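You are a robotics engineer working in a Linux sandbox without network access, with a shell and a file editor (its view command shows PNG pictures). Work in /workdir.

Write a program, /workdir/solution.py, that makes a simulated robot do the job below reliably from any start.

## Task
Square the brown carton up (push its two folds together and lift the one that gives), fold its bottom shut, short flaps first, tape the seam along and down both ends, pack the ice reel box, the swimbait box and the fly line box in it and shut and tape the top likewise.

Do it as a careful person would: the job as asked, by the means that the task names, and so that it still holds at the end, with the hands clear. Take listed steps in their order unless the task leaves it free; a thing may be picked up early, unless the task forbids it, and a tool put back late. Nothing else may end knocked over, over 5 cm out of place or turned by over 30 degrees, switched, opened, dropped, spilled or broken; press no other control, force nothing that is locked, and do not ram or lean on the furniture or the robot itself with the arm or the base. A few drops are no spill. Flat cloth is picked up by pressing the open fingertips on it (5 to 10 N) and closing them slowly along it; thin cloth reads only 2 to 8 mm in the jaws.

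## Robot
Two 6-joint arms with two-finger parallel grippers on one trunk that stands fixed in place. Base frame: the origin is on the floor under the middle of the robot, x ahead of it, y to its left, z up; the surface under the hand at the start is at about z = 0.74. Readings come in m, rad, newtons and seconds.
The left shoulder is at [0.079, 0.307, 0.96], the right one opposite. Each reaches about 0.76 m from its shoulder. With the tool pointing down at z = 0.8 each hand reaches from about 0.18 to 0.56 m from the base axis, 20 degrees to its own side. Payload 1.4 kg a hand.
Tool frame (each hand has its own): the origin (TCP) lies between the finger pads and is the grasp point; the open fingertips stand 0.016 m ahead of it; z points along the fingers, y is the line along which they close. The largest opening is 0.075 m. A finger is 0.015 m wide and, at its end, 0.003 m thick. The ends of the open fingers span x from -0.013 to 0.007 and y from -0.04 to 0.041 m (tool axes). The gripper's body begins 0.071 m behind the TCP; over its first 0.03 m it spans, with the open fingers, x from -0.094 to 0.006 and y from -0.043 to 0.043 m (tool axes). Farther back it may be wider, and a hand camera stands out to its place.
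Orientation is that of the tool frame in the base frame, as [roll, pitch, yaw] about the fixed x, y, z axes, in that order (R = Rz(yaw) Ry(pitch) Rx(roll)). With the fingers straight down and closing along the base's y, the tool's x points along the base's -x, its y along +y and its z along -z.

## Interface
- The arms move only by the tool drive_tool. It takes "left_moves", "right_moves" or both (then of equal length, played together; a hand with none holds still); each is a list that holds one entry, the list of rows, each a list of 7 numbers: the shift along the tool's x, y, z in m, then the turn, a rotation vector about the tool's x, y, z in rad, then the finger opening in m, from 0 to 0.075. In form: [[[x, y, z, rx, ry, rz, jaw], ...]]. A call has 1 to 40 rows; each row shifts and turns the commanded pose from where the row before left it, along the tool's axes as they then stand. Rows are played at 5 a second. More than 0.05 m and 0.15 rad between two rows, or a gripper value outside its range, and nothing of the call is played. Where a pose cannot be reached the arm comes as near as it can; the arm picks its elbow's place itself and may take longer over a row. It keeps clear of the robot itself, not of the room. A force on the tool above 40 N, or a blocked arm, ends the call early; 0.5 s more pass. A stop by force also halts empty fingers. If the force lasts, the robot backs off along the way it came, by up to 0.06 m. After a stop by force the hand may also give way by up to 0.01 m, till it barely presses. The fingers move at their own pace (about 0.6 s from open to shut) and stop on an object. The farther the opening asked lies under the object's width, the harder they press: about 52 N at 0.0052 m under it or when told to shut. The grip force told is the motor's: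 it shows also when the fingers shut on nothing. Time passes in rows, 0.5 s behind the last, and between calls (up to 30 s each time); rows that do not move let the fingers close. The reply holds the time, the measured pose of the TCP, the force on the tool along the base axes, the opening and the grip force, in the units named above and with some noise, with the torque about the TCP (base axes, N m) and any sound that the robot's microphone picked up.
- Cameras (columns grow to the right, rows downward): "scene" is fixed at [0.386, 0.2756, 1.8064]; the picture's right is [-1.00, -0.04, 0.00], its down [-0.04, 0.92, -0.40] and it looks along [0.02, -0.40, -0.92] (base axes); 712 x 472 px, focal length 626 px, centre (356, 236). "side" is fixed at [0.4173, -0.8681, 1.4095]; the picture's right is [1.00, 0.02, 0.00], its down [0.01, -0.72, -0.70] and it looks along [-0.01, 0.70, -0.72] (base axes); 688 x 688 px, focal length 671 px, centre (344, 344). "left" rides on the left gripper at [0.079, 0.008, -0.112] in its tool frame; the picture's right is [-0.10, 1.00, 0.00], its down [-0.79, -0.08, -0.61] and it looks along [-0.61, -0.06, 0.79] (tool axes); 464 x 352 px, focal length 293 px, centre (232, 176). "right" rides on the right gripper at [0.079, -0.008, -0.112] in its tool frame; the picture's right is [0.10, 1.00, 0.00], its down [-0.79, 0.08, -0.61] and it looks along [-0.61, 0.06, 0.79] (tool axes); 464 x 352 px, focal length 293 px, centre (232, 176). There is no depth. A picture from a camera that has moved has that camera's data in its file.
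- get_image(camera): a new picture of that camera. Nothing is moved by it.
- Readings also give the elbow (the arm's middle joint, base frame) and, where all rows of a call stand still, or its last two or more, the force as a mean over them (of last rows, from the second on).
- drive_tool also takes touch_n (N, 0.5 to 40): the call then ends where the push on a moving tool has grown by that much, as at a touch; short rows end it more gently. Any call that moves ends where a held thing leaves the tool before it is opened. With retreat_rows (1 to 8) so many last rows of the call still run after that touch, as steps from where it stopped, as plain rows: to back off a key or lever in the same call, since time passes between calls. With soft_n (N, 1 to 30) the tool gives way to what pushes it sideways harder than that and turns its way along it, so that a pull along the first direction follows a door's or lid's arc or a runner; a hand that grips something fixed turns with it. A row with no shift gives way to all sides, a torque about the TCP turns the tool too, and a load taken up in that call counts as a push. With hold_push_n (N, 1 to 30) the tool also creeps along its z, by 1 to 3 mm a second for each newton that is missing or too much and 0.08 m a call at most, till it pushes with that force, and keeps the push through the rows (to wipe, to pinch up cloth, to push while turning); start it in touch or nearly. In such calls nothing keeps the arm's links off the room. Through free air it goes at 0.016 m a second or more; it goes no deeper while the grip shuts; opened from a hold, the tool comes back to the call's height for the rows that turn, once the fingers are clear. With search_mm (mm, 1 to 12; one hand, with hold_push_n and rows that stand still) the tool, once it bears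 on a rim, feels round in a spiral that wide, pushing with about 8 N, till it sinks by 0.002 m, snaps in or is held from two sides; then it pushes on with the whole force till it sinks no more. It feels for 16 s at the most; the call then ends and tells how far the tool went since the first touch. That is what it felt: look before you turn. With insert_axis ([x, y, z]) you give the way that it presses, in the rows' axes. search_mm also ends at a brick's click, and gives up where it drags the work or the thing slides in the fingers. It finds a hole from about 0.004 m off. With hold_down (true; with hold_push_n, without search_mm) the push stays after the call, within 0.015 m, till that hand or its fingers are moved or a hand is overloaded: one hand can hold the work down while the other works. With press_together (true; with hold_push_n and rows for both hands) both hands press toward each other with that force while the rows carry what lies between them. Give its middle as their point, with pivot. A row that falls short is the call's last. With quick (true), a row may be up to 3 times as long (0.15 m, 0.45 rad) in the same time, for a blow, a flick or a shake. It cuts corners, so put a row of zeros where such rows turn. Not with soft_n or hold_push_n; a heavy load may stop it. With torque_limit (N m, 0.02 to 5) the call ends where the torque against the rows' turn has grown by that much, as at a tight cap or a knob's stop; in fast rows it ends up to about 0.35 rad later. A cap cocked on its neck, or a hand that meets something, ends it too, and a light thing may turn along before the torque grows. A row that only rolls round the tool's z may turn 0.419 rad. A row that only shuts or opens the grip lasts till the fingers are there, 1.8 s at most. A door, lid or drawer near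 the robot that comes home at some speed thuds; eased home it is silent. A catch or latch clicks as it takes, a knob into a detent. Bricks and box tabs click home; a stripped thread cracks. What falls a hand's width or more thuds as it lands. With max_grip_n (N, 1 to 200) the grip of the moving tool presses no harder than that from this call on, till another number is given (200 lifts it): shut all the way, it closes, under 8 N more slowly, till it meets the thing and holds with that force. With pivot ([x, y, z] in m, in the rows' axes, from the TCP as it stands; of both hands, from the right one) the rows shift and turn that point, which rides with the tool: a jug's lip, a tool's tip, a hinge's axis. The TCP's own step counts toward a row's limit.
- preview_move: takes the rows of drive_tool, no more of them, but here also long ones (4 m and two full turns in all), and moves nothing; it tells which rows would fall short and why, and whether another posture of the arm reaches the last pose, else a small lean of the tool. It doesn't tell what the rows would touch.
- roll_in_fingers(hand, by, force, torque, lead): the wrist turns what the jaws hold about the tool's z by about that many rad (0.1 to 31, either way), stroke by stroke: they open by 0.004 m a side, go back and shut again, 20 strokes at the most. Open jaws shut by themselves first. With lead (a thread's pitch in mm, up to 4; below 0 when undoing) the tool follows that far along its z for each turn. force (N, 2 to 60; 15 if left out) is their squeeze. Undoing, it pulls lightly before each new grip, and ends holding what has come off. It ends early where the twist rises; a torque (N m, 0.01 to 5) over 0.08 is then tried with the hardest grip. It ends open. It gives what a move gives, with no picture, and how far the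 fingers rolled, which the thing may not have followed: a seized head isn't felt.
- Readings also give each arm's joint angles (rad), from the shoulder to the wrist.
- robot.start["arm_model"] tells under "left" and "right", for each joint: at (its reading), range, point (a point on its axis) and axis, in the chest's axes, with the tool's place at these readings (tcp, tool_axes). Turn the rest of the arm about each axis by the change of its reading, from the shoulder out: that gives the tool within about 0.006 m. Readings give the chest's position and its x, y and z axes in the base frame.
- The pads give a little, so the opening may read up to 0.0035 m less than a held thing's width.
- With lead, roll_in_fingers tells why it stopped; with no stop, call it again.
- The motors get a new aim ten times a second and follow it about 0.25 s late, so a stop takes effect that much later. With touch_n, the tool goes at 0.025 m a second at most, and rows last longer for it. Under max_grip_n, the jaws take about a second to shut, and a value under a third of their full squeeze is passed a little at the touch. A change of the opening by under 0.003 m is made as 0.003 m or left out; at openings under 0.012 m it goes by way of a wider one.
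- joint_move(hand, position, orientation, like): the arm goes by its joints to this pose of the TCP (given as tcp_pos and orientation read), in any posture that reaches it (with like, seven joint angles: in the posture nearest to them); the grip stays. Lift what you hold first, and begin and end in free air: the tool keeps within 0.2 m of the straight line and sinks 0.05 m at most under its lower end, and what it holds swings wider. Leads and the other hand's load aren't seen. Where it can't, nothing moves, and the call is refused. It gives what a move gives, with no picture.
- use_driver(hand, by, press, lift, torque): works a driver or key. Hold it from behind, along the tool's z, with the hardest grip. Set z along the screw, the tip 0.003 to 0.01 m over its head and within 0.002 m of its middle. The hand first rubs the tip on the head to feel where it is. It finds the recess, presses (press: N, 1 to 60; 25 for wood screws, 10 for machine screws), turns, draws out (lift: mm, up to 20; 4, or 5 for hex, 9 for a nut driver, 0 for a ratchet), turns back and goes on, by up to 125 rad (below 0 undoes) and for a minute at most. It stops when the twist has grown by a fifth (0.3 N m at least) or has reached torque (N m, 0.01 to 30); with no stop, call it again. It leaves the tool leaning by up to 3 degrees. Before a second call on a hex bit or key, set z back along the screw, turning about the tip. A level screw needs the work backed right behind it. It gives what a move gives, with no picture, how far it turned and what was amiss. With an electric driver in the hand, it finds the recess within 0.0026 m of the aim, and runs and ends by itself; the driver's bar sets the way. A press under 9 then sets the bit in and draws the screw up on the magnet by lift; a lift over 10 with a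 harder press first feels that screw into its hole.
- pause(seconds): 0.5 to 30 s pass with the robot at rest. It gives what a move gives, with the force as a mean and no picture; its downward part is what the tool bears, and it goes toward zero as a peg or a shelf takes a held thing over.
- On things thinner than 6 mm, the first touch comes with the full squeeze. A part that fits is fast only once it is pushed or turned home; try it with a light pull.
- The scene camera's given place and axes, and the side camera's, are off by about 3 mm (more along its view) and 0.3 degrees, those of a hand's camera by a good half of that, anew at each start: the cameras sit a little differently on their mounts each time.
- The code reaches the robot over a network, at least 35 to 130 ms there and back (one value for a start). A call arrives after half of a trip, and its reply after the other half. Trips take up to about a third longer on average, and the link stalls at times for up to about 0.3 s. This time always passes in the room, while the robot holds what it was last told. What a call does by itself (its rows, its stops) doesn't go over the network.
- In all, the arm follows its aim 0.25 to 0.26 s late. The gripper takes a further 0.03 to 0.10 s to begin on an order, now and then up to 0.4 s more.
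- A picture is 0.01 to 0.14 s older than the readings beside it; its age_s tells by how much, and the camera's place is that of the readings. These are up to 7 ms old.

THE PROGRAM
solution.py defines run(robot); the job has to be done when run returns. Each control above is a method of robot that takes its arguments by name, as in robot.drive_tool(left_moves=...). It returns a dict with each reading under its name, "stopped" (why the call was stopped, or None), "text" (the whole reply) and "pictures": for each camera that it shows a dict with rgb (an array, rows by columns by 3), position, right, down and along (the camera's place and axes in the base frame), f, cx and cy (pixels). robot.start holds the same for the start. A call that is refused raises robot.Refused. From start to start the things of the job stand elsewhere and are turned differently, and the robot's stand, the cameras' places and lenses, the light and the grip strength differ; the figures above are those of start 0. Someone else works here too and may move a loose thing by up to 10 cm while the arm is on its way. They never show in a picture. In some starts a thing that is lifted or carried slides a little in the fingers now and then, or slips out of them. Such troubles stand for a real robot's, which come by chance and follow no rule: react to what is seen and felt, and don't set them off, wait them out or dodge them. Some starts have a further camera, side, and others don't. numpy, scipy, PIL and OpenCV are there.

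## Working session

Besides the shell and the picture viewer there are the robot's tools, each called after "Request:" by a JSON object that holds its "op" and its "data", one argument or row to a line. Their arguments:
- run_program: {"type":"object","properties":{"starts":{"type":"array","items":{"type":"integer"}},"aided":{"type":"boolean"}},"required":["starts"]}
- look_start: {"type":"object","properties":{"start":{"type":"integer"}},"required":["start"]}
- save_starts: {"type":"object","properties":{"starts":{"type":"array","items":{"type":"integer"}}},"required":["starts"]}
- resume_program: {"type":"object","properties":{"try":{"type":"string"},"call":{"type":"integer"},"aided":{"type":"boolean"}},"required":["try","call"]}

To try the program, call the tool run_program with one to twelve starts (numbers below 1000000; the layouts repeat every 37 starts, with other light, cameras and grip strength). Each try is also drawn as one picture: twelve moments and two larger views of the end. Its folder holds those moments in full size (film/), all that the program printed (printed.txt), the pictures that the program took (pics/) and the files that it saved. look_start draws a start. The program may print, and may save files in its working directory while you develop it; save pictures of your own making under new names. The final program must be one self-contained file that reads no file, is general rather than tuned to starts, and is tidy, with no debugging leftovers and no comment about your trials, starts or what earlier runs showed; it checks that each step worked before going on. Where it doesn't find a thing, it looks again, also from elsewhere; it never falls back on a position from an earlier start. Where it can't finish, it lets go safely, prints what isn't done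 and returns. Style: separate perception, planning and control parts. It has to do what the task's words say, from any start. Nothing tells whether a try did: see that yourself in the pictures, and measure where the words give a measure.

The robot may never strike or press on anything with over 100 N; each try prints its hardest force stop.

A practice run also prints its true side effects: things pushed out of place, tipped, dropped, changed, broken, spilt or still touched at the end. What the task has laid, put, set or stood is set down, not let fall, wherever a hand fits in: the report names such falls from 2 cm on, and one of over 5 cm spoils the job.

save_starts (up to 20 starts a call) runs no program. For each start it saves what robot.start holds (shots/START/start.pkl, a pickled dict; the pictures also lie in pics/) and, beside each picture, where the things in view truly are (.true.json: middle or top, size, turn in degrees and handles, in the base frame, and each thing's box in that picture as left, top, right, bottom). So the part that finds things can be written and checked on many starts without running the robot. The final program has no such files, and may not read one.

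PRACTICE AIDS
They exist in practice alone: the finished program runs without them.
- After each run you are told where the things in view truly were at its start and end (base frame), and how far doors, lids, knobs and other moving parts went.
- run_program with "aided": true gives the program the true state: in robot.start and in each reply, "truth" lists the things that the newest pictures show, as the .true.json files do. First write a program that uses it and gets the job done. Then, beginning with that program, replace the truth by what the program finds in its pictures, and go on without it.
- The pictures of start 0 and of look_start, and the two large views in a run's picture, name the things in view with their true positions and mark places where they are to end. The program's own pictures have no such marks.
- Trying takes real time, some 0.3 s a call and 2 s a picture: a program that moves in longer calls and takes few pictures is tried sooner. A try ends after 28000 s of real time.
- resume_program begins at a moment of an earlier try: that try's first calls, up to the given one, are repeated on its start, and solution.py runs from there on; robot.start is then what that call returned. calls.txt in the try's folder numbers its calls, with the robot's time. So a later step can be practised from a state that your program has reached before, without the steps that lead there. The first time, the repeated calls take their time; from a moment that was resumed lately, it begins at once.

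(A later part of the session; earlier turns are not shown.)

Request:
{"op": "run_program", "data": {
  "starts": [13,16,24,29,30,32,33,35],
  "aided": true
}}

```text
start 13: the program ran to its end; ended at 642 s after 361 calls; force stops 0; side effects: none; picture: runs/090_start13/film.png
truly, at the start (base frame, m): brown carton middle [0.276, -0.104, 0.742], turned -73.0 degrees; ice reel box middle [0.213, 0.13, 0.76], turned -167.0 degrees; brown carton inside top [0.233, -0.117, 0.818], turned -73.0 degrees; swimbait box middle [0.317, 0.164, 0.755], turned 105.0 degrees; fly line box middle [0.433, 0.229, 0.757], turned -36.0 degrees; brown carton back top flap middle [0.405, -0.22, 0.751], turned to 0.0 degrees (shut 90.0, open 0.0); brown carton back wall middle [0.32, -0.247, 0.751], turned to 178.0 degrees (shut 90.0, open 0.0); brown carton front top flap middle [0.36, -0.077, 0.742], turned to 0.0 degrees (shut 90.0, open 0.0); brown carton right top flap middle [0.412, -0.255, 0.744], turned to -0.0 degrees (shut 90.0, open 0.0); brown carton left top flap middle [0.346, -0.045, 0.748], turned to 0.0 degrees (shut 90.0, open 0.0); brown carton right wall middle [0.331, -0.28, 0.744], turned to 2.0 degrees (shut 90.0, open 0.0); brown carton left wall middle [0.265, -0.07, 0.748], turned to 2.0 degrees (shut 90.0, open 0.0); brown carton back bottom flap middle [0.236, -0.273, 0.751], turned to 0.0 degrees (shut 90.0, open 0.0); brown carton front bottom flap middle [0.191, -0.13, 0.742], turned to 0.0 degrees (shut 90.0, open 0.0); brown carton right bottom flap middle [0.25, -0.306, 0.744], turned to -0.0 degrees (shut 90.0, open 0.0); brown carton left bottom flap middle [0.184, -0.095, 0.748], turned to 0.0 degrees (shut 90.0, open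 0.0)
truly, at the end (base frame, m): brown carton middle [0.494, -0.273, 0.866], turned 116.0 degrees; ice reel box middle [0.489, 0.348, 0.76], turned 103.0 degrees; brown carton inside top [0.424, -0.306, 0.911], turned 116.0 degrees; swimbait box middle [0.343, 0.33, 0.755], turned -135.0 degrees; fly line box middle [0.433, 0.229, 0.757], turned -36.0 degrees; brown carton back bottom flap middle [0.389, -0.322, 0.917], turned to 90.5 degrees (shut 90.0, open 0.0); brown carton back wall middle [0.355, -0.338, 0.866], turned to 90.3 degrees (shut 90.0, open 0.0); brown carton left bottom flap middle [0.456, -0.372, 0.912], turned to 92.0 degrees (shut 90.0, open 0.0); brown carton left wall middle [0.472, -0.407, 0.866], turned to 89.7 degrees (shut 90.0, open 0.0); brown carton right bottom flap middle [0.392, -0.239, 0.912], turned to 92.1 degrees (shut 90.0, open 0.0); brown carton front bottom flap middle [0.459, -0.289, 0.917], turned to 90.4 degrees (shut 90.0, open 0.0); brown carton back top flap middle [0.355, -0.338, 0.778], turned to 0.5 degrees (shut 90.0, open 0.0); brown carton right wall middle [0.376, -0.205, 0.866], turned to 89.7 degrees (shut 90.0, open 0.0); brown carton left top flap middle [0.472, -0.407, 0.782], turned to 0.1 degrees (shut 90.0, open 0.0); brown carton right top flap middle [0.376, -0.205, 0.782], turned to -0.1 degrees (shut 90.0, open 0.0); brown carton front top flap middle [0.493, -0.273, 0.778], turned to 1.2 degrees (shut 90.0, open 0.0)
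truly, parts that move: brown carton back top flap turns from 90 (shut) to 0 (open) degrees: 0 at the start, -0.2 to 3.8 on the way, 0.5 at the end; brown carton back wall turns from 90 (shut) to 0 (open) degrees: 178 at the start, 45 to 178 on the way, 90.3 at the end; brown carton front top flap turns from 90 (shut) to 0 (open) degrees: 0 at the start, 0 to 4.7 on the way, 1.2 at the end; brown carton right top flap turns from 90 (shut) to 0 (open) degrees: -0 at the start, -0.1 to -0 on the way, -0.1 at the end; brown carton left top flap turns from 90 (shut) to 0 (open) degrees: 0 at the start, 0 to 0.1 on the way, 0.1 at the end; brown carton right wall turns from 90 (shut) to 0 (open) degrees: 2 at the start, 2 to 135 on the way, 89.7 at the end; brown carton left wall turns from 90 (shut) to 0 (open) degrees: 2 at the start, 2 to 135 on the way, 89.7 at the end; brown carton back bottom flap turns from 90 (shut) to 0 (open) degrees: 0 at the start, -1.9 to 90.5 on the way, 90.5 at the end
trying again: left hand out of reach, approached as far as the arm can: row 3 (row 3: the arm would meet the other arm; short by 0.008 m and 0.0 rad)
FAILED 7 taping the bottom Stuck('the tape gun is nowhere to be seen') search:2471<f:3106<find_anew:2496<locate:2491<f:3106<approach:2655

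start 16: the program ran to its end; ended at 603 s after 354 calls; force stops 0; side effects: none; picture: runs/090_start16/film.png
truly, at the start (base frame, m): ice reel box middle [0.498, 0.075, 0.76], turned -73.0 degrees; brown carton inside top [0.455, -0.135, 0.818], turned -78.0 degrees; swimbait box middle [0.624, 0.073, 0.755], turned -47.0 degrees; fly line box middle [0.571, 0.24, 0.757], turned -104.0 degrees; brown carton front bottom flap middle [0.412, -0.145, 0.742], turned to 0.0 degrees (shut 90.0, open 0.0); brown carton left bottom flap middle [0.408, -0.11, 0.748], turned to 0.0 degrees (shut 90.0, open 0.0); brown carton back bottom flap middle [0.444, -0.291, 0.751], turned to 0.0 degrees (shut 90.0, open 0.0); brown carton left wall middle [0.491, -0.092, 0.748], turned to 2.0 degrees (shut 90.0, open 0.0); brown carton right bottom flap middle [0.455, -0.325, 0.744], turned to -0.0 degrees (shut 90.0, open 0.0); brown carton back wall middle [0.531, -0.272, 0.751], turned to 178.0 degrees (shut 90.0, open 0.0); brown carton right wall middle [0.538, -0.307, 0.744], turned to 2.0 degrees (shut 90.0, open 0.0); brown carton left top flap middle [0.574, -0.074, 0.748], turned to 0.0 degrees (shut 90.0, open 0.0); brown carton front top flap middle [0.586, -0.107, 0.742], turned to 0.0 degrees (shut 90.0, open 0.0); brown carton back top flap middle [0.618, -0.253, 0.751], turned to 0.0 degrees (shut 90.0, open 0.0); brown carton right top flap middle [0.621, -0.289, 0.744], turned to -0.0 degrees (shut 90.0, open 0.0)
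truly, at the end (base frame, m): brown carton middle [0.509, -0.147, 0.866], turned 130.0 degrees; ice reel box middle [0.441, 0.27, 0.76], turned 76.0 degrees; brown carton inside top [0.45, -0.197, 0.911], turned 130.0 degrees; swimbait box middle [0.464, 0.372, 0.755], turned -17.0 degrees; fly line box middle [0.571, 0.24, 0.757], turned -104.0 degrees; brown carton right bottom flap middle [0.399, -0.139, 0.914], turned to 88.9 degrees (shut 90.0, open 0.0); brown carton right wall middle [0.376, -0.108, 0.866], turned to 87.4 degrees (shut 90.0, open 0.0); brown carton back bottom flap middle [0.387, -0.241, 0.955], turned to 0.0 degrees (shut 90.0, open 0.0); brown carton left bottom flap middle [0.496, -0.25, 0.913], turned to 90.5 degrees (shut 90.0, open 0.0); brown carton front bottom flap middle [0.488, -0.165, 0.945], turned to 44.1 degrees (shut 90.0, open 0.0); brown carton right top flap middle [0.376, -0.108, 0.782], turned to -0.0 degrees (shut 90.0, open 0.0); brown carton left wall middle [0.519, -0.28, 0.866], turned to 87.4 degrees (shut 90.0, open 0.0); brown carton back wall middle [0.387, -0.241, 0.866], turned to 92.6 degrees (shut 90.0, open 0.0); brown carton front top flap middle [0.509, -0.147, 0.778], turned to -1.0 degrees (shut 90.0, open 0.0); brown carton back top flap middle [0.388, -0.24, 0.778], turned to 1.9 degrees (shut 90.0, open 0.0); brown carton left top flap middle [0.519, -0.28, 0.782], turned to 0.0 degrees (shut 90.0, open 0.0)
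truly, parts that move: brown carton front bottom flap turns from 90 (shut) to 0 (open) degrees: 0 at the start, 0 to 79.9 on the way, 44.1 at the end; brown carton left bottom flap turns from 90 (shut) to 0 (open) degrees: 0 at the start, -5.3 to 149.4 on the way, 90.5 at the end; brown carton back bottom flap turns from 90 (shut) to 0 (open) degrees: 0 at the start, 0 to 0 on the way, 0 at the end; brown carton left wall turns from 90 (shut) to 0 (open) degrees: 2 at the start, 2 to 135 on the way, 87.4 at the end; brown carton right bottom flap turns from 90 (shut) to 0 (open) degrees: -0 at the start, -0 to 147 on the way, 88.9 at the end; brown carton back wall turns from 90 (shut) to 0 (open) degrees: 178 at the start, 45 to 178 on the way, 92.6 at the end; brown carton right wall turns from 90 (shut) to 0 (open) degrees: 2 at the start, 2 to 135 on the way, 87.4 at the end; brown carton left top flap turns from 90 (shut) to 0 (open) degrees: 0 at the start, 0 to 0 on the way, 0 at the end
trying again: the arms find no way to fold a flap
trying again: the arms find no way to fold a flap
trying again: the arms find no way to fold a flap
trying again: the arms find no way to fold a flap
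FAILED 6 folding the bottom's long flaps Stuck('too many attempts have failed') achieve:2622<shut_longs:2855<run:3209

start 24: the program ran to its end; ended at 1270 s after 733 calls; force stops 0; side effects: none; picture: runs/090_start24/film.png
truly, at the start (base frame, m): brown carton middle [0.405, -0.07, 0.742], turned -98.0 degrees; ice reel box middle [0.431, 0.128, 0.76], turned 173.0 degrees; brown carton inside top [0.361, -0.063, 0.818], turned -98.0 degrees; swimbait box middle [0.524, 0.296, 0.755], turned 167.0 degrees; fly line box middle [0.589, 0.112, 0.757], turned -52.0 degrees; brown carton back bottom flap middle [0.295, -0.205, 0.751], turned to 0.0 degrees (shut 90.0, open 0.0); brown carton back wall middle [0.383, -0.218, 0.751], turned to 178.0 degrees (shut 90.0, open 0.0); brown carton front bottom flap middle [0.317, -0.057, 0.742], turned to 0.0 degrees (shut 90.0, open 0.0); brown carton left bottom flap middle [0.326, -0.023, 0.748], turned to 0.0 degrees (shut 90.0, open 0.0); brown carton left wall middle [0.41, -0.035, 0.748], turned to 2.0 degrees (shut 90.0, open 0.0); brown carton back top flap middle [0.471, -0.231, 0.751], turned to 0.0 degrees (shut 90.0, open 0.0); brown carton front top flap middle [0.493, -0.083, 0.742], turned to 0.0 degrees (shut 90.0, open 0.0); brown carton left top flap middle [0.494, -0.047, 0.748], turned to 0.0 degrees (shut 90.0, open 0.0); red tape gun middle [0.464, -0.446, 0.769], turned 10.0 degrees
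truly, at the end (base frame, m): brown carton middle [0.472, -0.129, 0.792], turned -40.0 degrees; brown carton back wall middle [0.375, -0.248, 0.792], turned to 91.2 degrees (shut 90.0, open 0.0); brown carton back top flap middle [0.4, -0.219, 0.843], turned to 90.3 degrees (shut 90.0, open 0.0); red tape gun middle [0.463, -0.446, 0.769], turned 10.0 degrees; brown carton right top flap middle [0.479, -0.236, 0.839], turned to 90.0 degrees (shut 90.0, open 0.0); brown carton left top flap middle [0.368, -0.141, 0.839], turned to 90.0 degrees (shut 90.0, open 0.0); brown carton right wall middle [0.509, -0.261, 0.792], turned to 88.8 degrees (shut 90.0, open 0.0); brown carton front top flap middle [0.447, -0.158, 0.843], turned to 90.3 degrees (shut 90.0, open 0.0); brown carton left wall middle [0.338, -0.117, 0.792], turned to 88.8 degrees (shut 90.0, open 0.0)
truly, parts that move: brown carton back bottom flap turns from 90 (shut) to 0 (open) degrees: 0 at the start, 0 to 90.3 on the way, 90 at the end; brown carton back wall turns from 90 (shut) to 0 (open) degrees: 178 at the start, 45 to 178 on the way, 91.2 at the end; brown carton front bottom flap turns from 90 (shut) to 0 (open) degrees: 0 at the start, -1.4 to 90.3 on the way, 90 at the end; brown carton left bottom flap turns from 90 (shut) to 0 (open) degrees: 0 at the start, -5.2 to 143.2 on the way, 89.7 at the end; brown carton left wall turns from 90 (shut) to 0 (open) degrees: 2 at the start, 2 to 135 on the way, 88.8 at the end; brown carton back top flap turns from 90 (shut) to 0 (open) degrees: 0 at the start, -1 to 90.4 on the way, 90.3 at the end; brown carton front top flap turns from 90 (shut) to 0 (open) degrees: 0 at the start, 0 to 90.3 on the way, 90.3 at the end; brown carton left top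 flap turns from 90 (shut) to 0 (open) degrees: 0 at the start, 0 to 143.9 on the way, 90 at the end
end call 733 t=1270 real=1429 w89 b 90? 90? 90? 90? t 90 90 90 90 @0.472,-0.129,0.792 y-40 t90

start 29: the program ran to its end; ended at 903 s after 569 calls; force stops 0; side effects: none; picture: runs/090_start29/film.png
truly, at the start (base frame, m): ice reel box middle [0.404, 0.059, 0.76], turned -111.0 degrees; brown carton inside top [0.479, -0.173, 0.818], turned -87.0 degrees; swimbait box middle [0.574, 0.136, 0.755], turned -4.0 degrees; fly line box middle [0.66, 0.001, 0.757], turned 163.0 degrees; brown carton front bottom flap middle [0.435, -0.176, 0.742], turned to 0.0 degrees (shut 90.0, open 0.0); brown carton left bottom flap middle [0.437, -0.14, 0.748], turned to 0.0 degrees (shut 90.0, open 0.0); brown carton back bottom flap middle [0.442, -0.325, 0.751], turned to 0.0 degrees (shut 90.0, open 0.0); brown carton right bottom flap middle [0.447, -0.36, 0.744], turned to -0.0 degrees (shut 90.0, open 0.0); brown carton left wall middle [0.522, -0.136, 0.748], turned to 2.0 degrees (shut 90.0, open 0.0); brown carton back wall middle [0.531, -0.321, 0.751], turned to 178.0 degrees (shut 90.0, open 0.0); brown carton right wall middle [0.532, -0.356, 0.744], turned to 2.0 degrees (shut 90.0, open 0.0); brown carton left top flap middle [0.607, -0.132, 0.748], turned to 0.0 degrees (shut 90.0, open 0.0); brown carton front top flap middle [0.612, -0.167, 0.742], turned to 0.0 degrees (shut 90.0, open 0.0); brown carton back top flap middle [0.619, -0.317, 0.751], turned to 0.0 degrees (shut 90.0, open 0.0); brown carton right top flap middle [0.617, -0.352, 0.744], turned to -0.0 degrees (shut 90.0, open 0.0)
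truly, at the end (base frame, m): brown carton middle [0.478, -0.129, 0.866], turned 146.0 degrees; ice reel box middle [0.518, 0.33, 0.76], turned 68.0 degrees; brown carton inside top [0.436, -0.193, 0.911], turned 146.0 degrees; swimbait box middle [0.438, 0.256, 0.755], turned -34.0 degrees; fly line box middle [0.66, 0.001, 0.757], turned 163.0 degrees; brown carton back bottom flap middle [0.405, -0.228, 0.94], turned to 53.2 degrees (shut 90.0, open 0.0); brown carton front bottom flap middle [0.461, -0.154, 0.94], turned to 52.3 degrees (shut 90.0, open 0.0); brown carton right wall middle [0.34, -0.129, 0.866], turned to 87.5 degrees (shut 90.0, open 0.0); brown carton left bottom flap middle [0.495, -0.231, 0.913], turned to 90.9 degrees (shut 90.0, open 0.0); brown carton right bottom flap middle [0.371, -0.152, 0.914], turned to 88.9 degrees (shut 90.0, open 0.0); brown carton back wall middle [0.388, -0.253, 0.866], turned to 92.5 degrees (shut 90.0, open 0.0); brown carton right top flap middle [0.34, -0.129, 0.782], turned to 0.0 degrees (shut 90.0, open 0.0); brown carton left wall middle [0.526, -0.253, 0.866], turned to 87.5 degrees (shut 90.0, open 0.0); brown carton back top flap middle [0.388, -0.253, 0.778], turned to 0.9 degrees (shut 90.0, open 0.0); brown carton front top flap middle [0.478, -0.13, 0.778], turned to 1.4 degrees (shut 90.0, open 0.0); brown carton left top flap middle [0.526, -0.253, 0.782], turned to 0.0 degrees (shut 90.0, open 0.0)
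truly, parts that move: brown carton front bottom flap turns from 90 (shut) to 0 (open) degrees: 0 at the start, 0 to 90.3 on the way, 52.3 at the end; brown carton left bottom flap turns from 90 (shut) to 0 (open) degrees: 0 at the start, -5.3 to 150.2 on the way, 90.9 at the end; brown carton back bottom flap turns from 90 (shut) to 0 (open) degrees: 0 at the start, 0 to 90.3 on the way, 53.2 at the end; brown carton right bottom flap turns from 90 (shut) to 0 (open) degrees: -0 at the start, -0 to 147 on the way, 88.9 at the end; brown carton left wall turns from 90 (shut) to 0 (open) degrees: 2 at the start, 2 to 135 on the way, 87.5 at the end; brown carton back wall turns from 90 (shut) to 0 (open) degrees: 178 at the start, 45 to 178 on the way, 92.5 at the end; brown carton right wall turns from 90 (shut) to 0 (open) degrees: 2 at the start, 2 to 135 on the way, 87.5 at the end; brown carton left top flap turns from 90 (shut) to 0 (open) degrees: 0 at the start, 0 to 0 on the way, 0 at the end
trying again: a long flap has slipped past the fingers
trying again: the tape gun has slipped out of the fingers
trying again: a long flap has slipped past the fingers
trying again: a long flap has slipped past the fingers
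trying again: the tape gun has shifted in the fingers
FAILED 7 taping the bottom Stuck('too many attempts have failed') achieve:2622<seal:2948<run:3209

start 30: the program ran to its end; ended at 1255 s after 712 calls; force stops 0; side effects: none; picture: runs/090_start30/film.png
truly, at the start (base frame, m): brown carton middle [0.417, -0.142, 0.742], turned -68.0 degrees; ice reel box middle [0.37, 0.036, 0.76], turned -176.0 degrees; brown carton inside top [0.376, -0.159, 0.818], turned -68.0 degrees; swimbait box middle [0.33, 0.151, 0.755], turned 127.0 degrees; fly line box middle [0.546, 0.108, 0.757], turned 106.0 degrees; brown carton left bottom flap middle [0.325, -0.141, 0.748], turned to 0.0 degrees (shut 90.0, open 0.0); brown carton front bottom flap middle [0.335, -0.175, 0.742], turned to 0.0 degrees (shut 90.0, open 0.0); brown carton left wall middle [0.404, -0.109, 0.748], turned to 2.0 degrees (shut 90.0, open 0.0); brown carton back bottom flap middle [0.391, -0.314, 0.751], turned to 0.0 degrees (shut 90.0, open 0.0); brown carton back wall middle [0.474, -0.281, 0.751], turned to 178.0 degrees (shut 90.0, open 0.0); brown carton left top flap middle [0.483, -0.078, 0.748], turned to 0.0 degrees (shut 90.0, open 0.0); brown carton front top flap middle [0.5, -0.109, 0.742], turned to 0.0 degrees (shut 90.0, open 0.0); brown carton right bottom flap middle [0.408, -0.345, 0.744], turned to -0.0 degrees (shut 90.0, open 0.0); brown carton right wall middle [0.487, -0.314, 0.744], turned to 2.0 degrees (shut 90.0, open 0.0); brown carton back top flap middle [0.556, -0.247, 0.751], turned to 0.0 degrees (shut 90.0, open 0.0); brown carton right top flap middle [0.566, -0.281, 0.744], turned to -0.0 degrees (shut 90.0, open 0.0)
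truly, at the end (base frame, m): brown carton middle [0.47, -0.125, 0.792], turned -41.0 degrees; brown carton back top flap middle [0.399, -0.216, 0.843], turned to 90.3 degrees (shut 90.0, open 0.0); brown carton back wall middle [0.374, -0.245, 0.792], turned to 92.6 degrees (shut 90.0, open 0.0); brown carton right top flap middle [0.476, -0.234, 0.839], turned to 90.1 degrees (shut 90.0, open 0.0); red tape gun middle [0.435, -0.557, 0.769], turned 25.0 degrees; brown carton left top flap middle [0.367, -0.135, 0.839], turned to 90.1 degrees (shut 90.0, open 0.0); brown carton front top flap middle [0.445, -0.154, 0.843], turned to 90.3 degrees (shut 90.0, open 0.0); brown carton right wall middle [0.506, -0.258, 0.792], turned to 87.4 degrees (shut 90.0, open 0.0)
truly, parts that move: brown carton left bottom flap turns from 90 (shut) to 0 (open) degrees: 0 at the start, -5.2 to 149.3 on the way, 89.7 at the end; brown carton front bottom flap turns from 90 (shut) to 0 (open) degrees: 0 at the start, -0.6 to 90.3 on the way, 90 at the end; brown carton left wall turns from 90 (shut) to 0 (open) degrees: 2 at the start, 2 to 135 on the way, 87.4 at the end; brown carton back bottom flap turns from 90 (shut) to 0 (open) degrees: 0 at the start, 0 to 90.3 on the way, 90 at the end; brown carton back wall turns from 90 (shut) to 0 (open) degrees: 178 at the start, 45 to 178 on the way, 92.6 at the end; brown carton left top flap turns from 90 (shut) to 0 (open) degrees: 0 at the start, 0 to 147.7 on the way, 90.1 at the end; brown carton front top flap turns from 90 (shut) to 0 (open) degrees: 0 at the start, -0.4 to 90.3 on the way, 90.3 at the end; brown carton right bottom flap turns from 90 (shut) to 0 (open) degrees: -0 at the start, -0.5 to 148.2 on the way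, 89.7 at the end
end call 712 t=1255 real=1408 w87 b 90? 90? 90? 90? t 90 90 90 90 @0.470,-0.125,0.792 y-41 t90

start 32: the program ran to its end; ended at 1157 s after 693 calls; force stops 0; side effects: none; picture: runs/090_start32/film.png
truly, at the start (base frame, m): brown carton middle [0.299, -0.189, 0.742], turned -76.0 degrees; ice reel box middle [0.257, 0.108, 0.76], turned -31.0 degrees; brown carton inside top [0.255, -0.2, 0.818], turned -76.0 degrees; swimbait box middle [0.437, 0.033, 0.755], turned -17.0 degrees; fly line box middle [0.391, 0.136, 0.757], turned -99.0 degrees; brown carton left wall middle [0.29, -0.155, 0.748], turned to 2.0 degrees (shut 90.0, open 0.0); brown carton back wall middle [0.336, -0.334, 0.751], turned to 178.0 degrees (shut 90.0, open 0.0); brown carton front top flap middle [0.385, -0.167, 0.742], turned to 0.0 degrees (shut 90.0, open 0.0); brown carton left top flap middle [0.372, -0.134, 0.748], turned to 0.0 degrees (shut 90.0, open 0.0); brown carton front bottom flap middle [0.213, -0.211, 0.742], turned to 0.0 degrees (shut 90.0, open 0.0); brown carton left bottom flap middle [0.208, -0.176, 0.748], turned to 0.0 degrees (shut 90.0, open 0.0); brown carton back top flap middle [0.422, -0.312, 0.751], turned to 0.0 degrees (shut 90.0, open 0.0); brown carton back bottom flap middle [0.25, -0.356, 0.751], turned to 0.0 degrees (shut 90.0, open 0.0); brown carton right wall middle [0.345, -0.368, 0.744], turned to 2.0 degrees (shut 90.0, open 0.0); brown carton right top flap middle [0.427, -0.347, 0.744], turned to -0.0 degrees (shut 90.0, open 0.0); brown carton right bottom flap middle [0.262, -0.389, 0.744], turned to -0.0 degrees (shut 90.0, open 0.0)
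truly, at the end (base frame, m): brown carton middle [0.457, -0.161, 0.792], turned -42.0 degrees; ice reel box middle [0.426, -0.187, 0.767], turned -39.0 degrees; swimbait box middle [0.399, -0.215, 0.809], turned -130.0 degrees; fly line box middle [0.377, -0.237, 0.765], turned 142.0 degrees; brown carton back top flap middle [0.349, -0.271, 0.881], turned to -1.1 degrees (shut 90.0, open 0.0); brown carton left top flap middle [0.346, -0.165, 0.853], turned to 68.7 degrees (shut 90.0, open 0.0); brown carton front top flap middle [0.454, -0.164, 0.881], turned to 6.9 degrees (shut 90.0, open 0.0); brown carton right top flap middle [0.459, -0.264, 0.84], turned to 89.3 degrees (shut 90.0, open 0.0); brown carton left wall middle [0.321, -0.14, 0.792], turned to 92.4 degrees (shut 90.0, open 0.0); brown carton back wall middle [0.349, -0.27, 0.792], turned to 87.6 degrees (shut 90.0, open 0.0); brown carton right wall middle [0.486, -0.291, 0.792], turned to 92.4 degrees (shut 90.0, open 0.0); brown carton left bottom flap middle [0.348, -0.167, 0.745], turned to 89.7 degrees (shut 90.0, open 0.0); brown carton back bottom flap middle [0.375, -0.242, 0.742], turned to 90.0 degrees (shut 90.0, open 0.0); brown carton right bottom flap middle [0.459, -0.264, 0.745], turned to 89.7 degrees (shut 90.0, open 0.0); brown carton front bottom flap middle [0.432, -0.189, 0.742], turned to 90.0 degrees (shut 90.0, open 0.0); carton leaflet middle [0.724, -0.348, 0.873], turned -100.0 degrees
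truly, parts that move: brown carton left wall turns from 90 (shut) to 0 (open) degrees: 2 at the start, 2 to 135 on the way, 92.4 at the end; brown carton back wall turns from 90 (shut) to 0 (open) degrees: 178 at the start, 45 to 178 on the way, 87.6 at the end; brown carton front top flap turns from 90 (shut) to 0 (open) degrees: 0 at the start, 0 to 18.2 on the way, 6.9 at the end; brown carton left top flap turns from 90 (shut) to 0 (open) degrees: 0 at the start, -1.3 to 118.7 on the way, 68.7 at the end; brown carton front bottom flap turns from 90 (shut) to 0 (open) degrees: 0 at the start, -0.4 to 90.3 on the way, 90 at the end; brown carton left bottom flap turns from 90 (shut) to 0 (open) degrees: 0 at the start, -5.6 to 149.2 on the way, 89.7 at the end; brown carton back top flap turns from 90 (shut) to 0 (open) degrees: 0 at the start, -1.8 to 3.2 on the way, -1.1 at the end; brown carton back bottom flap turns from 90 (shut) to 0 (open) degrees: 0 at the start, 0 to 90.4 on the way, 90 at the end
trying again: the swimbait box has slipped out of the fingers
FAILED 13 folding the top's long flaps Stuck('too many attempts have failed') achieve:2622<shut_longs:2855<run:3209

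start 33: the program ran to its end; ended at 1261 s after 757 calls; force stops 0; side effects: none; picture: runs/090_start33/film.png
truly, at the start (base frame, m): brown carton middle [0.41, -0.089, 0.742], turned -74.0 degrees; ice reel box middle [0.363, 0.174, 0.76], turned 144.0 degrees; brown carton inside top [0.368, -0.101, 0.818], turned -74.0 degrees; swimbait box middle [0.467, 0.174, 0.755], turned -87.0 degrees; fly line box middle [0.579, 0.172, 0.757], turned -174.0 degrees; brown carton left bottom flap middle [0.319, -0.078, 0.748], turned to 0.0 degrees (shut 90.0, open 0.0); brown carton front bottom flap middle [0.325, -0.113, 0.742], turned to 0.0 degrees (shut 90.0, open 0.0); brown carton left wall middle [0.401, -0.055, 0.748], turned to 2.0 degrees (shut 90.0, open 0.0); brown carton back bottom flap middle [0.366, -0.257, 0.751], turned to 0.0 degrees (shut 90.0, open 0.0); brown carton left top flap middle [0.482, -0.032, 0.748], turned to 0.0 degrees (shut 90.0, open 0.0); brown carton back wall middle [0.452, -0.233, 0.751], turned to 178.0 degrees (shut 90.0, open 0.0); brown carton right bottom flap middle [0.38, -0.29, 0.744], turned to -0.0 degrees (shut 90.0, open 0.0); brown carton front top flap middle [0.496, -0.064, 0.742], turned to 0.0 degrees (shut 90.0, open 0.0); brown carton right wall middle [0.461, -0.267, 0.744], turned to 2.0 degrees (shut 90.0, open 0.0); brown carton back top flap middle [0.537, -0.208, 0.751], turned to 0.0 degrees (shut 90.0, open 0.0); brown carton right top flap middle [0.543, -0.243, 0.744], turned to -0.0 degrees (shut 90.0, open 0.0)
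truly, at the end (base frame, m): brown carton middle [0.473, -0.119, 0.792], turned -40.0 degrees; brown carton back top flap middle [0.403, -0.211, 0.843], turned to 90.3 degrees (shut 90.0, open 0.0); brown carton back wall middle [0.379, -0.241, 0.792], turned to 92.6 degrees (shut 90.0, open 0.0); brown carton right top flap middle [0.481, -0.229, 0.839], turned to 90.0 degrees (shut 90.0, open 0.0); red tape gun middle [0.467, -0.501, 0.769], turned 11.0 degrees; brown carton left top flap middle [0.371, -0.131, 0.839], turned to 90.0 degrees (shut 90.0, open 0.0); brown carton front top flap middle [0.449, -0.149, 0.843], turned to 90.3 degrees (shut 90.0, open 0.0)
truly, parts that move: brown carton left bottom flap turns from 90 (shut) to 0 (open) degrees: 0 at the start, -5.1 to 148.2 on the way, 89.7 at the end; brown carton front bottom flap turns from 90 (shut) to 0 (open) degrees: 0 at the start, 0 to 90.3 on the way, 90 at the end; brown carton left wall turns from 90 (shut) to 0 (open) degrees: 2 at the start, 2 to 135 on the way, 87.4 at the end; brown carton back bottom flap turns from 90 (shut) to 0 (open) degrees: 0 at the start, 0 to 90.3 on the way, 90 at the end; brown carton left top flap turns from 90 (shut) to 0 (open) degrees: 0 at the start, -1.3 to 147.2 on the way, 90 at the end; brown carton back wall turns from 90 (shut) to 0 (open) degrees: 178 at the start, 45 to 178 on the way, 92.6 at the end; brown carton right bottom flap turns from 90 (shut) to 0 (open) degrees: -0 at the start, -0.1 to 145.6 on the way, 89.7 at the end; brown carton front top flap turns from 90 (shut) to 0 (open) degrees: 0 at the start, -1.8 to 90.3 on the way, 90.3 at the end
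trying again: left hand out of reach, approached as far as the arm can: row 2 (row 2: the arm can't take that pose from this posture; short by 0.015 m and 0.0 rad)
trying again: the fly line box is not where it was
end call 757 t=1261 real=1424 w87? b 90? 90? 90? 90? t 90 90 90 90 @0.473,-0.119,0.792 y-40 t90

start 35: the program ran to its end; ended at 1215 s after 704 calls; force stops 0; side effects: none; picture: runs/090_start35/film.png
truly, at the start (base frame, m): ice reel box middle [0.439, -0.015, 0.76], turned -160.0 degrees; brown carton inside top [0.485, -0.208, 0.818], turned -106.0 degrees; swimbait box middle [0.505, 0.137, 0.755], turned -147.0 degrees; fly line box middle [0.573, 0.009, 0.757], turned 54.0 degrees; brown carton back bottom flap middle [0.401, -0.34, 0.751], turned to 0.0 degrees (shut 90.0, open 0.0); brown carton right bottom flap middle [0.395, -0.375, 0.744], turned to -0.0 degrees (shut 90.0, open 0.0); brown carton back wall middle [0.486, -0.365, 0.751], turned to 178.0 degrees (shut 90.0, open 0.0); brown carton front bottom flap middle [0.443, -0.196, 0.742], turned to 0.0 degrees (shut 90.0, open 0.0); brown carton right wall middle [0.476, -0.399, 0.744], turned to 2.0 degrees (shut 90.0, open 0.0); brown carton left bottom flap middle [0.456, -0.163, 0.748], turned to 0.0 degrees (shut 90.0, open 0.0); brown carton left wall middle [0.538, -0.187, 0.748], turned to 2.0 degrees (shut 90.0, open 0.0); brown carton back top flap middle [0.571, -0.39, 0.751], turned to 0.0 degrees (shut 90.0, open 0.0); brown carton right top flap middle [0.558, -0.422, 0.744], turned to -0.0 degrees (shut 90.0, open 0.0); brown carton front top flap middle [0.613, -0.246, 0.742], turned to 0.0 degrees (shut 90.0, open 0.0); brown carton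 left top flap middle [0.62, -0.211, 0.748], turned to 0.0 degrees (shut 90.0, open 0.0); red tape gun middle [0.464, -0.596, 0.769], turned 10.0 degrees
truly, at the end (base frame, m): brown carton middle [0.474, -0.124, 0.792], turned -38.0 degrees; brown carton back top flap middle [0.408, -0.218, 0.843], turned to 90.3 degrees (shut 90.0, open 0.0); brown carton back wall middle [0.385, -0.248, 0.792], turned to 92.6 degrees (shut 90.0, open 0.0); brown carton right top flap middle [0.486, -0.233, 0.839], turned to 90.1 degrees (shut 90.0, open 0.0); brown carton left top flap middle [0.372, -0.139, 0.839], turned to 90.1 degrees (shut 90.0, open 0.0); brown carton front top flap middle [0.451, -0.154, 0.843], turned to 90.3 degrees (shut 90.0, open 0.0); brown carton right wall middle [0.517, -0.255, 0.792], turned to 87.4 degrees (shut 90.0, open 0.0); brown carton left wall middle [0.341, -0.117, 0.792], turned to 87.4 degrees (shut 90.0, open 0.0); brown carton back bottom flap middle [0.408, -0.218, 0.742], turned to 90.0 degrees (shut 90.0, open 0.0)
truly, parts that move: brown carton back bottom flap turns from 90 (shut) to 0 (open) degrees: 0 at the start, 0 to 90.3 on the way, 90 at the end; brown carton right bottom flap turns from 90 (shut) to 0 (open) degrees: -0 at the start, -0.8 to 145.2 on the way, 89.7 at the end; brown carton back wall turns from 90 (shut) to 0 (open) degrees: 178 at the start, 45 to 178 on the way, 92.6 at the end; brown carton front bottom flap turns from 90 (shut) to 0 (open) degrees: 0 at the start, 0 to 90.3 on the way, 90 at the end; brown carton right wall turns from 90 (shut) to 0 (open) degrees: 2 at the start, 2 to 135 on the way, 87.4 at the end; brown carton left bottom flap turns from 90 (shut) to 0 (open) degrees: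 0 at the start, -5.2 to 146.9 on the way, 89.7 at the end; brown carton left wall turns from 90 (shut) to 0 (open) degrees: 2 at the start, 2 to 135 on the way, 87.4 at the end; brown carton back top flap turns from 90 (shut) to 0 (open) degrees: 0 at the start, -1.9 to 90.3 on the way, 90.3 at the end
end call 704 t=1215 real=1363 w87 b 90? 90? 90? 90 t 90 90 90 90 @0.474,-0.124,0.792 y-38 t90
```

```bash
cd /workdir; ls; ls runs | tail -20; wc -l src/*.py
```

```text
dev
exp
old
pics
runs
shots
solution.py
src
start0
v
085_start28
086_start34
087_start34
088_start34
089_start18
089_start21
089_start22
089_start23
089_start24
089_start25
089_start26
089_start27
090_start13
090_start16
090_start24
090_start29
090_start30
090_start32
090_start33
090_start35
   124 src/10_geometry.py
    91 src/20_arm.py
   205 src/22_shapes.py
   118 src/25_clearance.py
   205 src/30_vision.py
   320 src/32_finding.py
   151 src/40_scene.py
    80 src/42_plan_looks.py
   119 src/43_plan_flat.py
   182 src/44_plan_flaps.py
   112 src/45_plan_carry.py
   182 src/46_plan_items.py
    74 src/47_plan_gun.py
   131 src/48_plan_tape.py
   121 src/49_plan_places.py
   181 src/60_rig.py
   186 src/62_lookout.py
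   469 src/70_job.py
  3051 total
```

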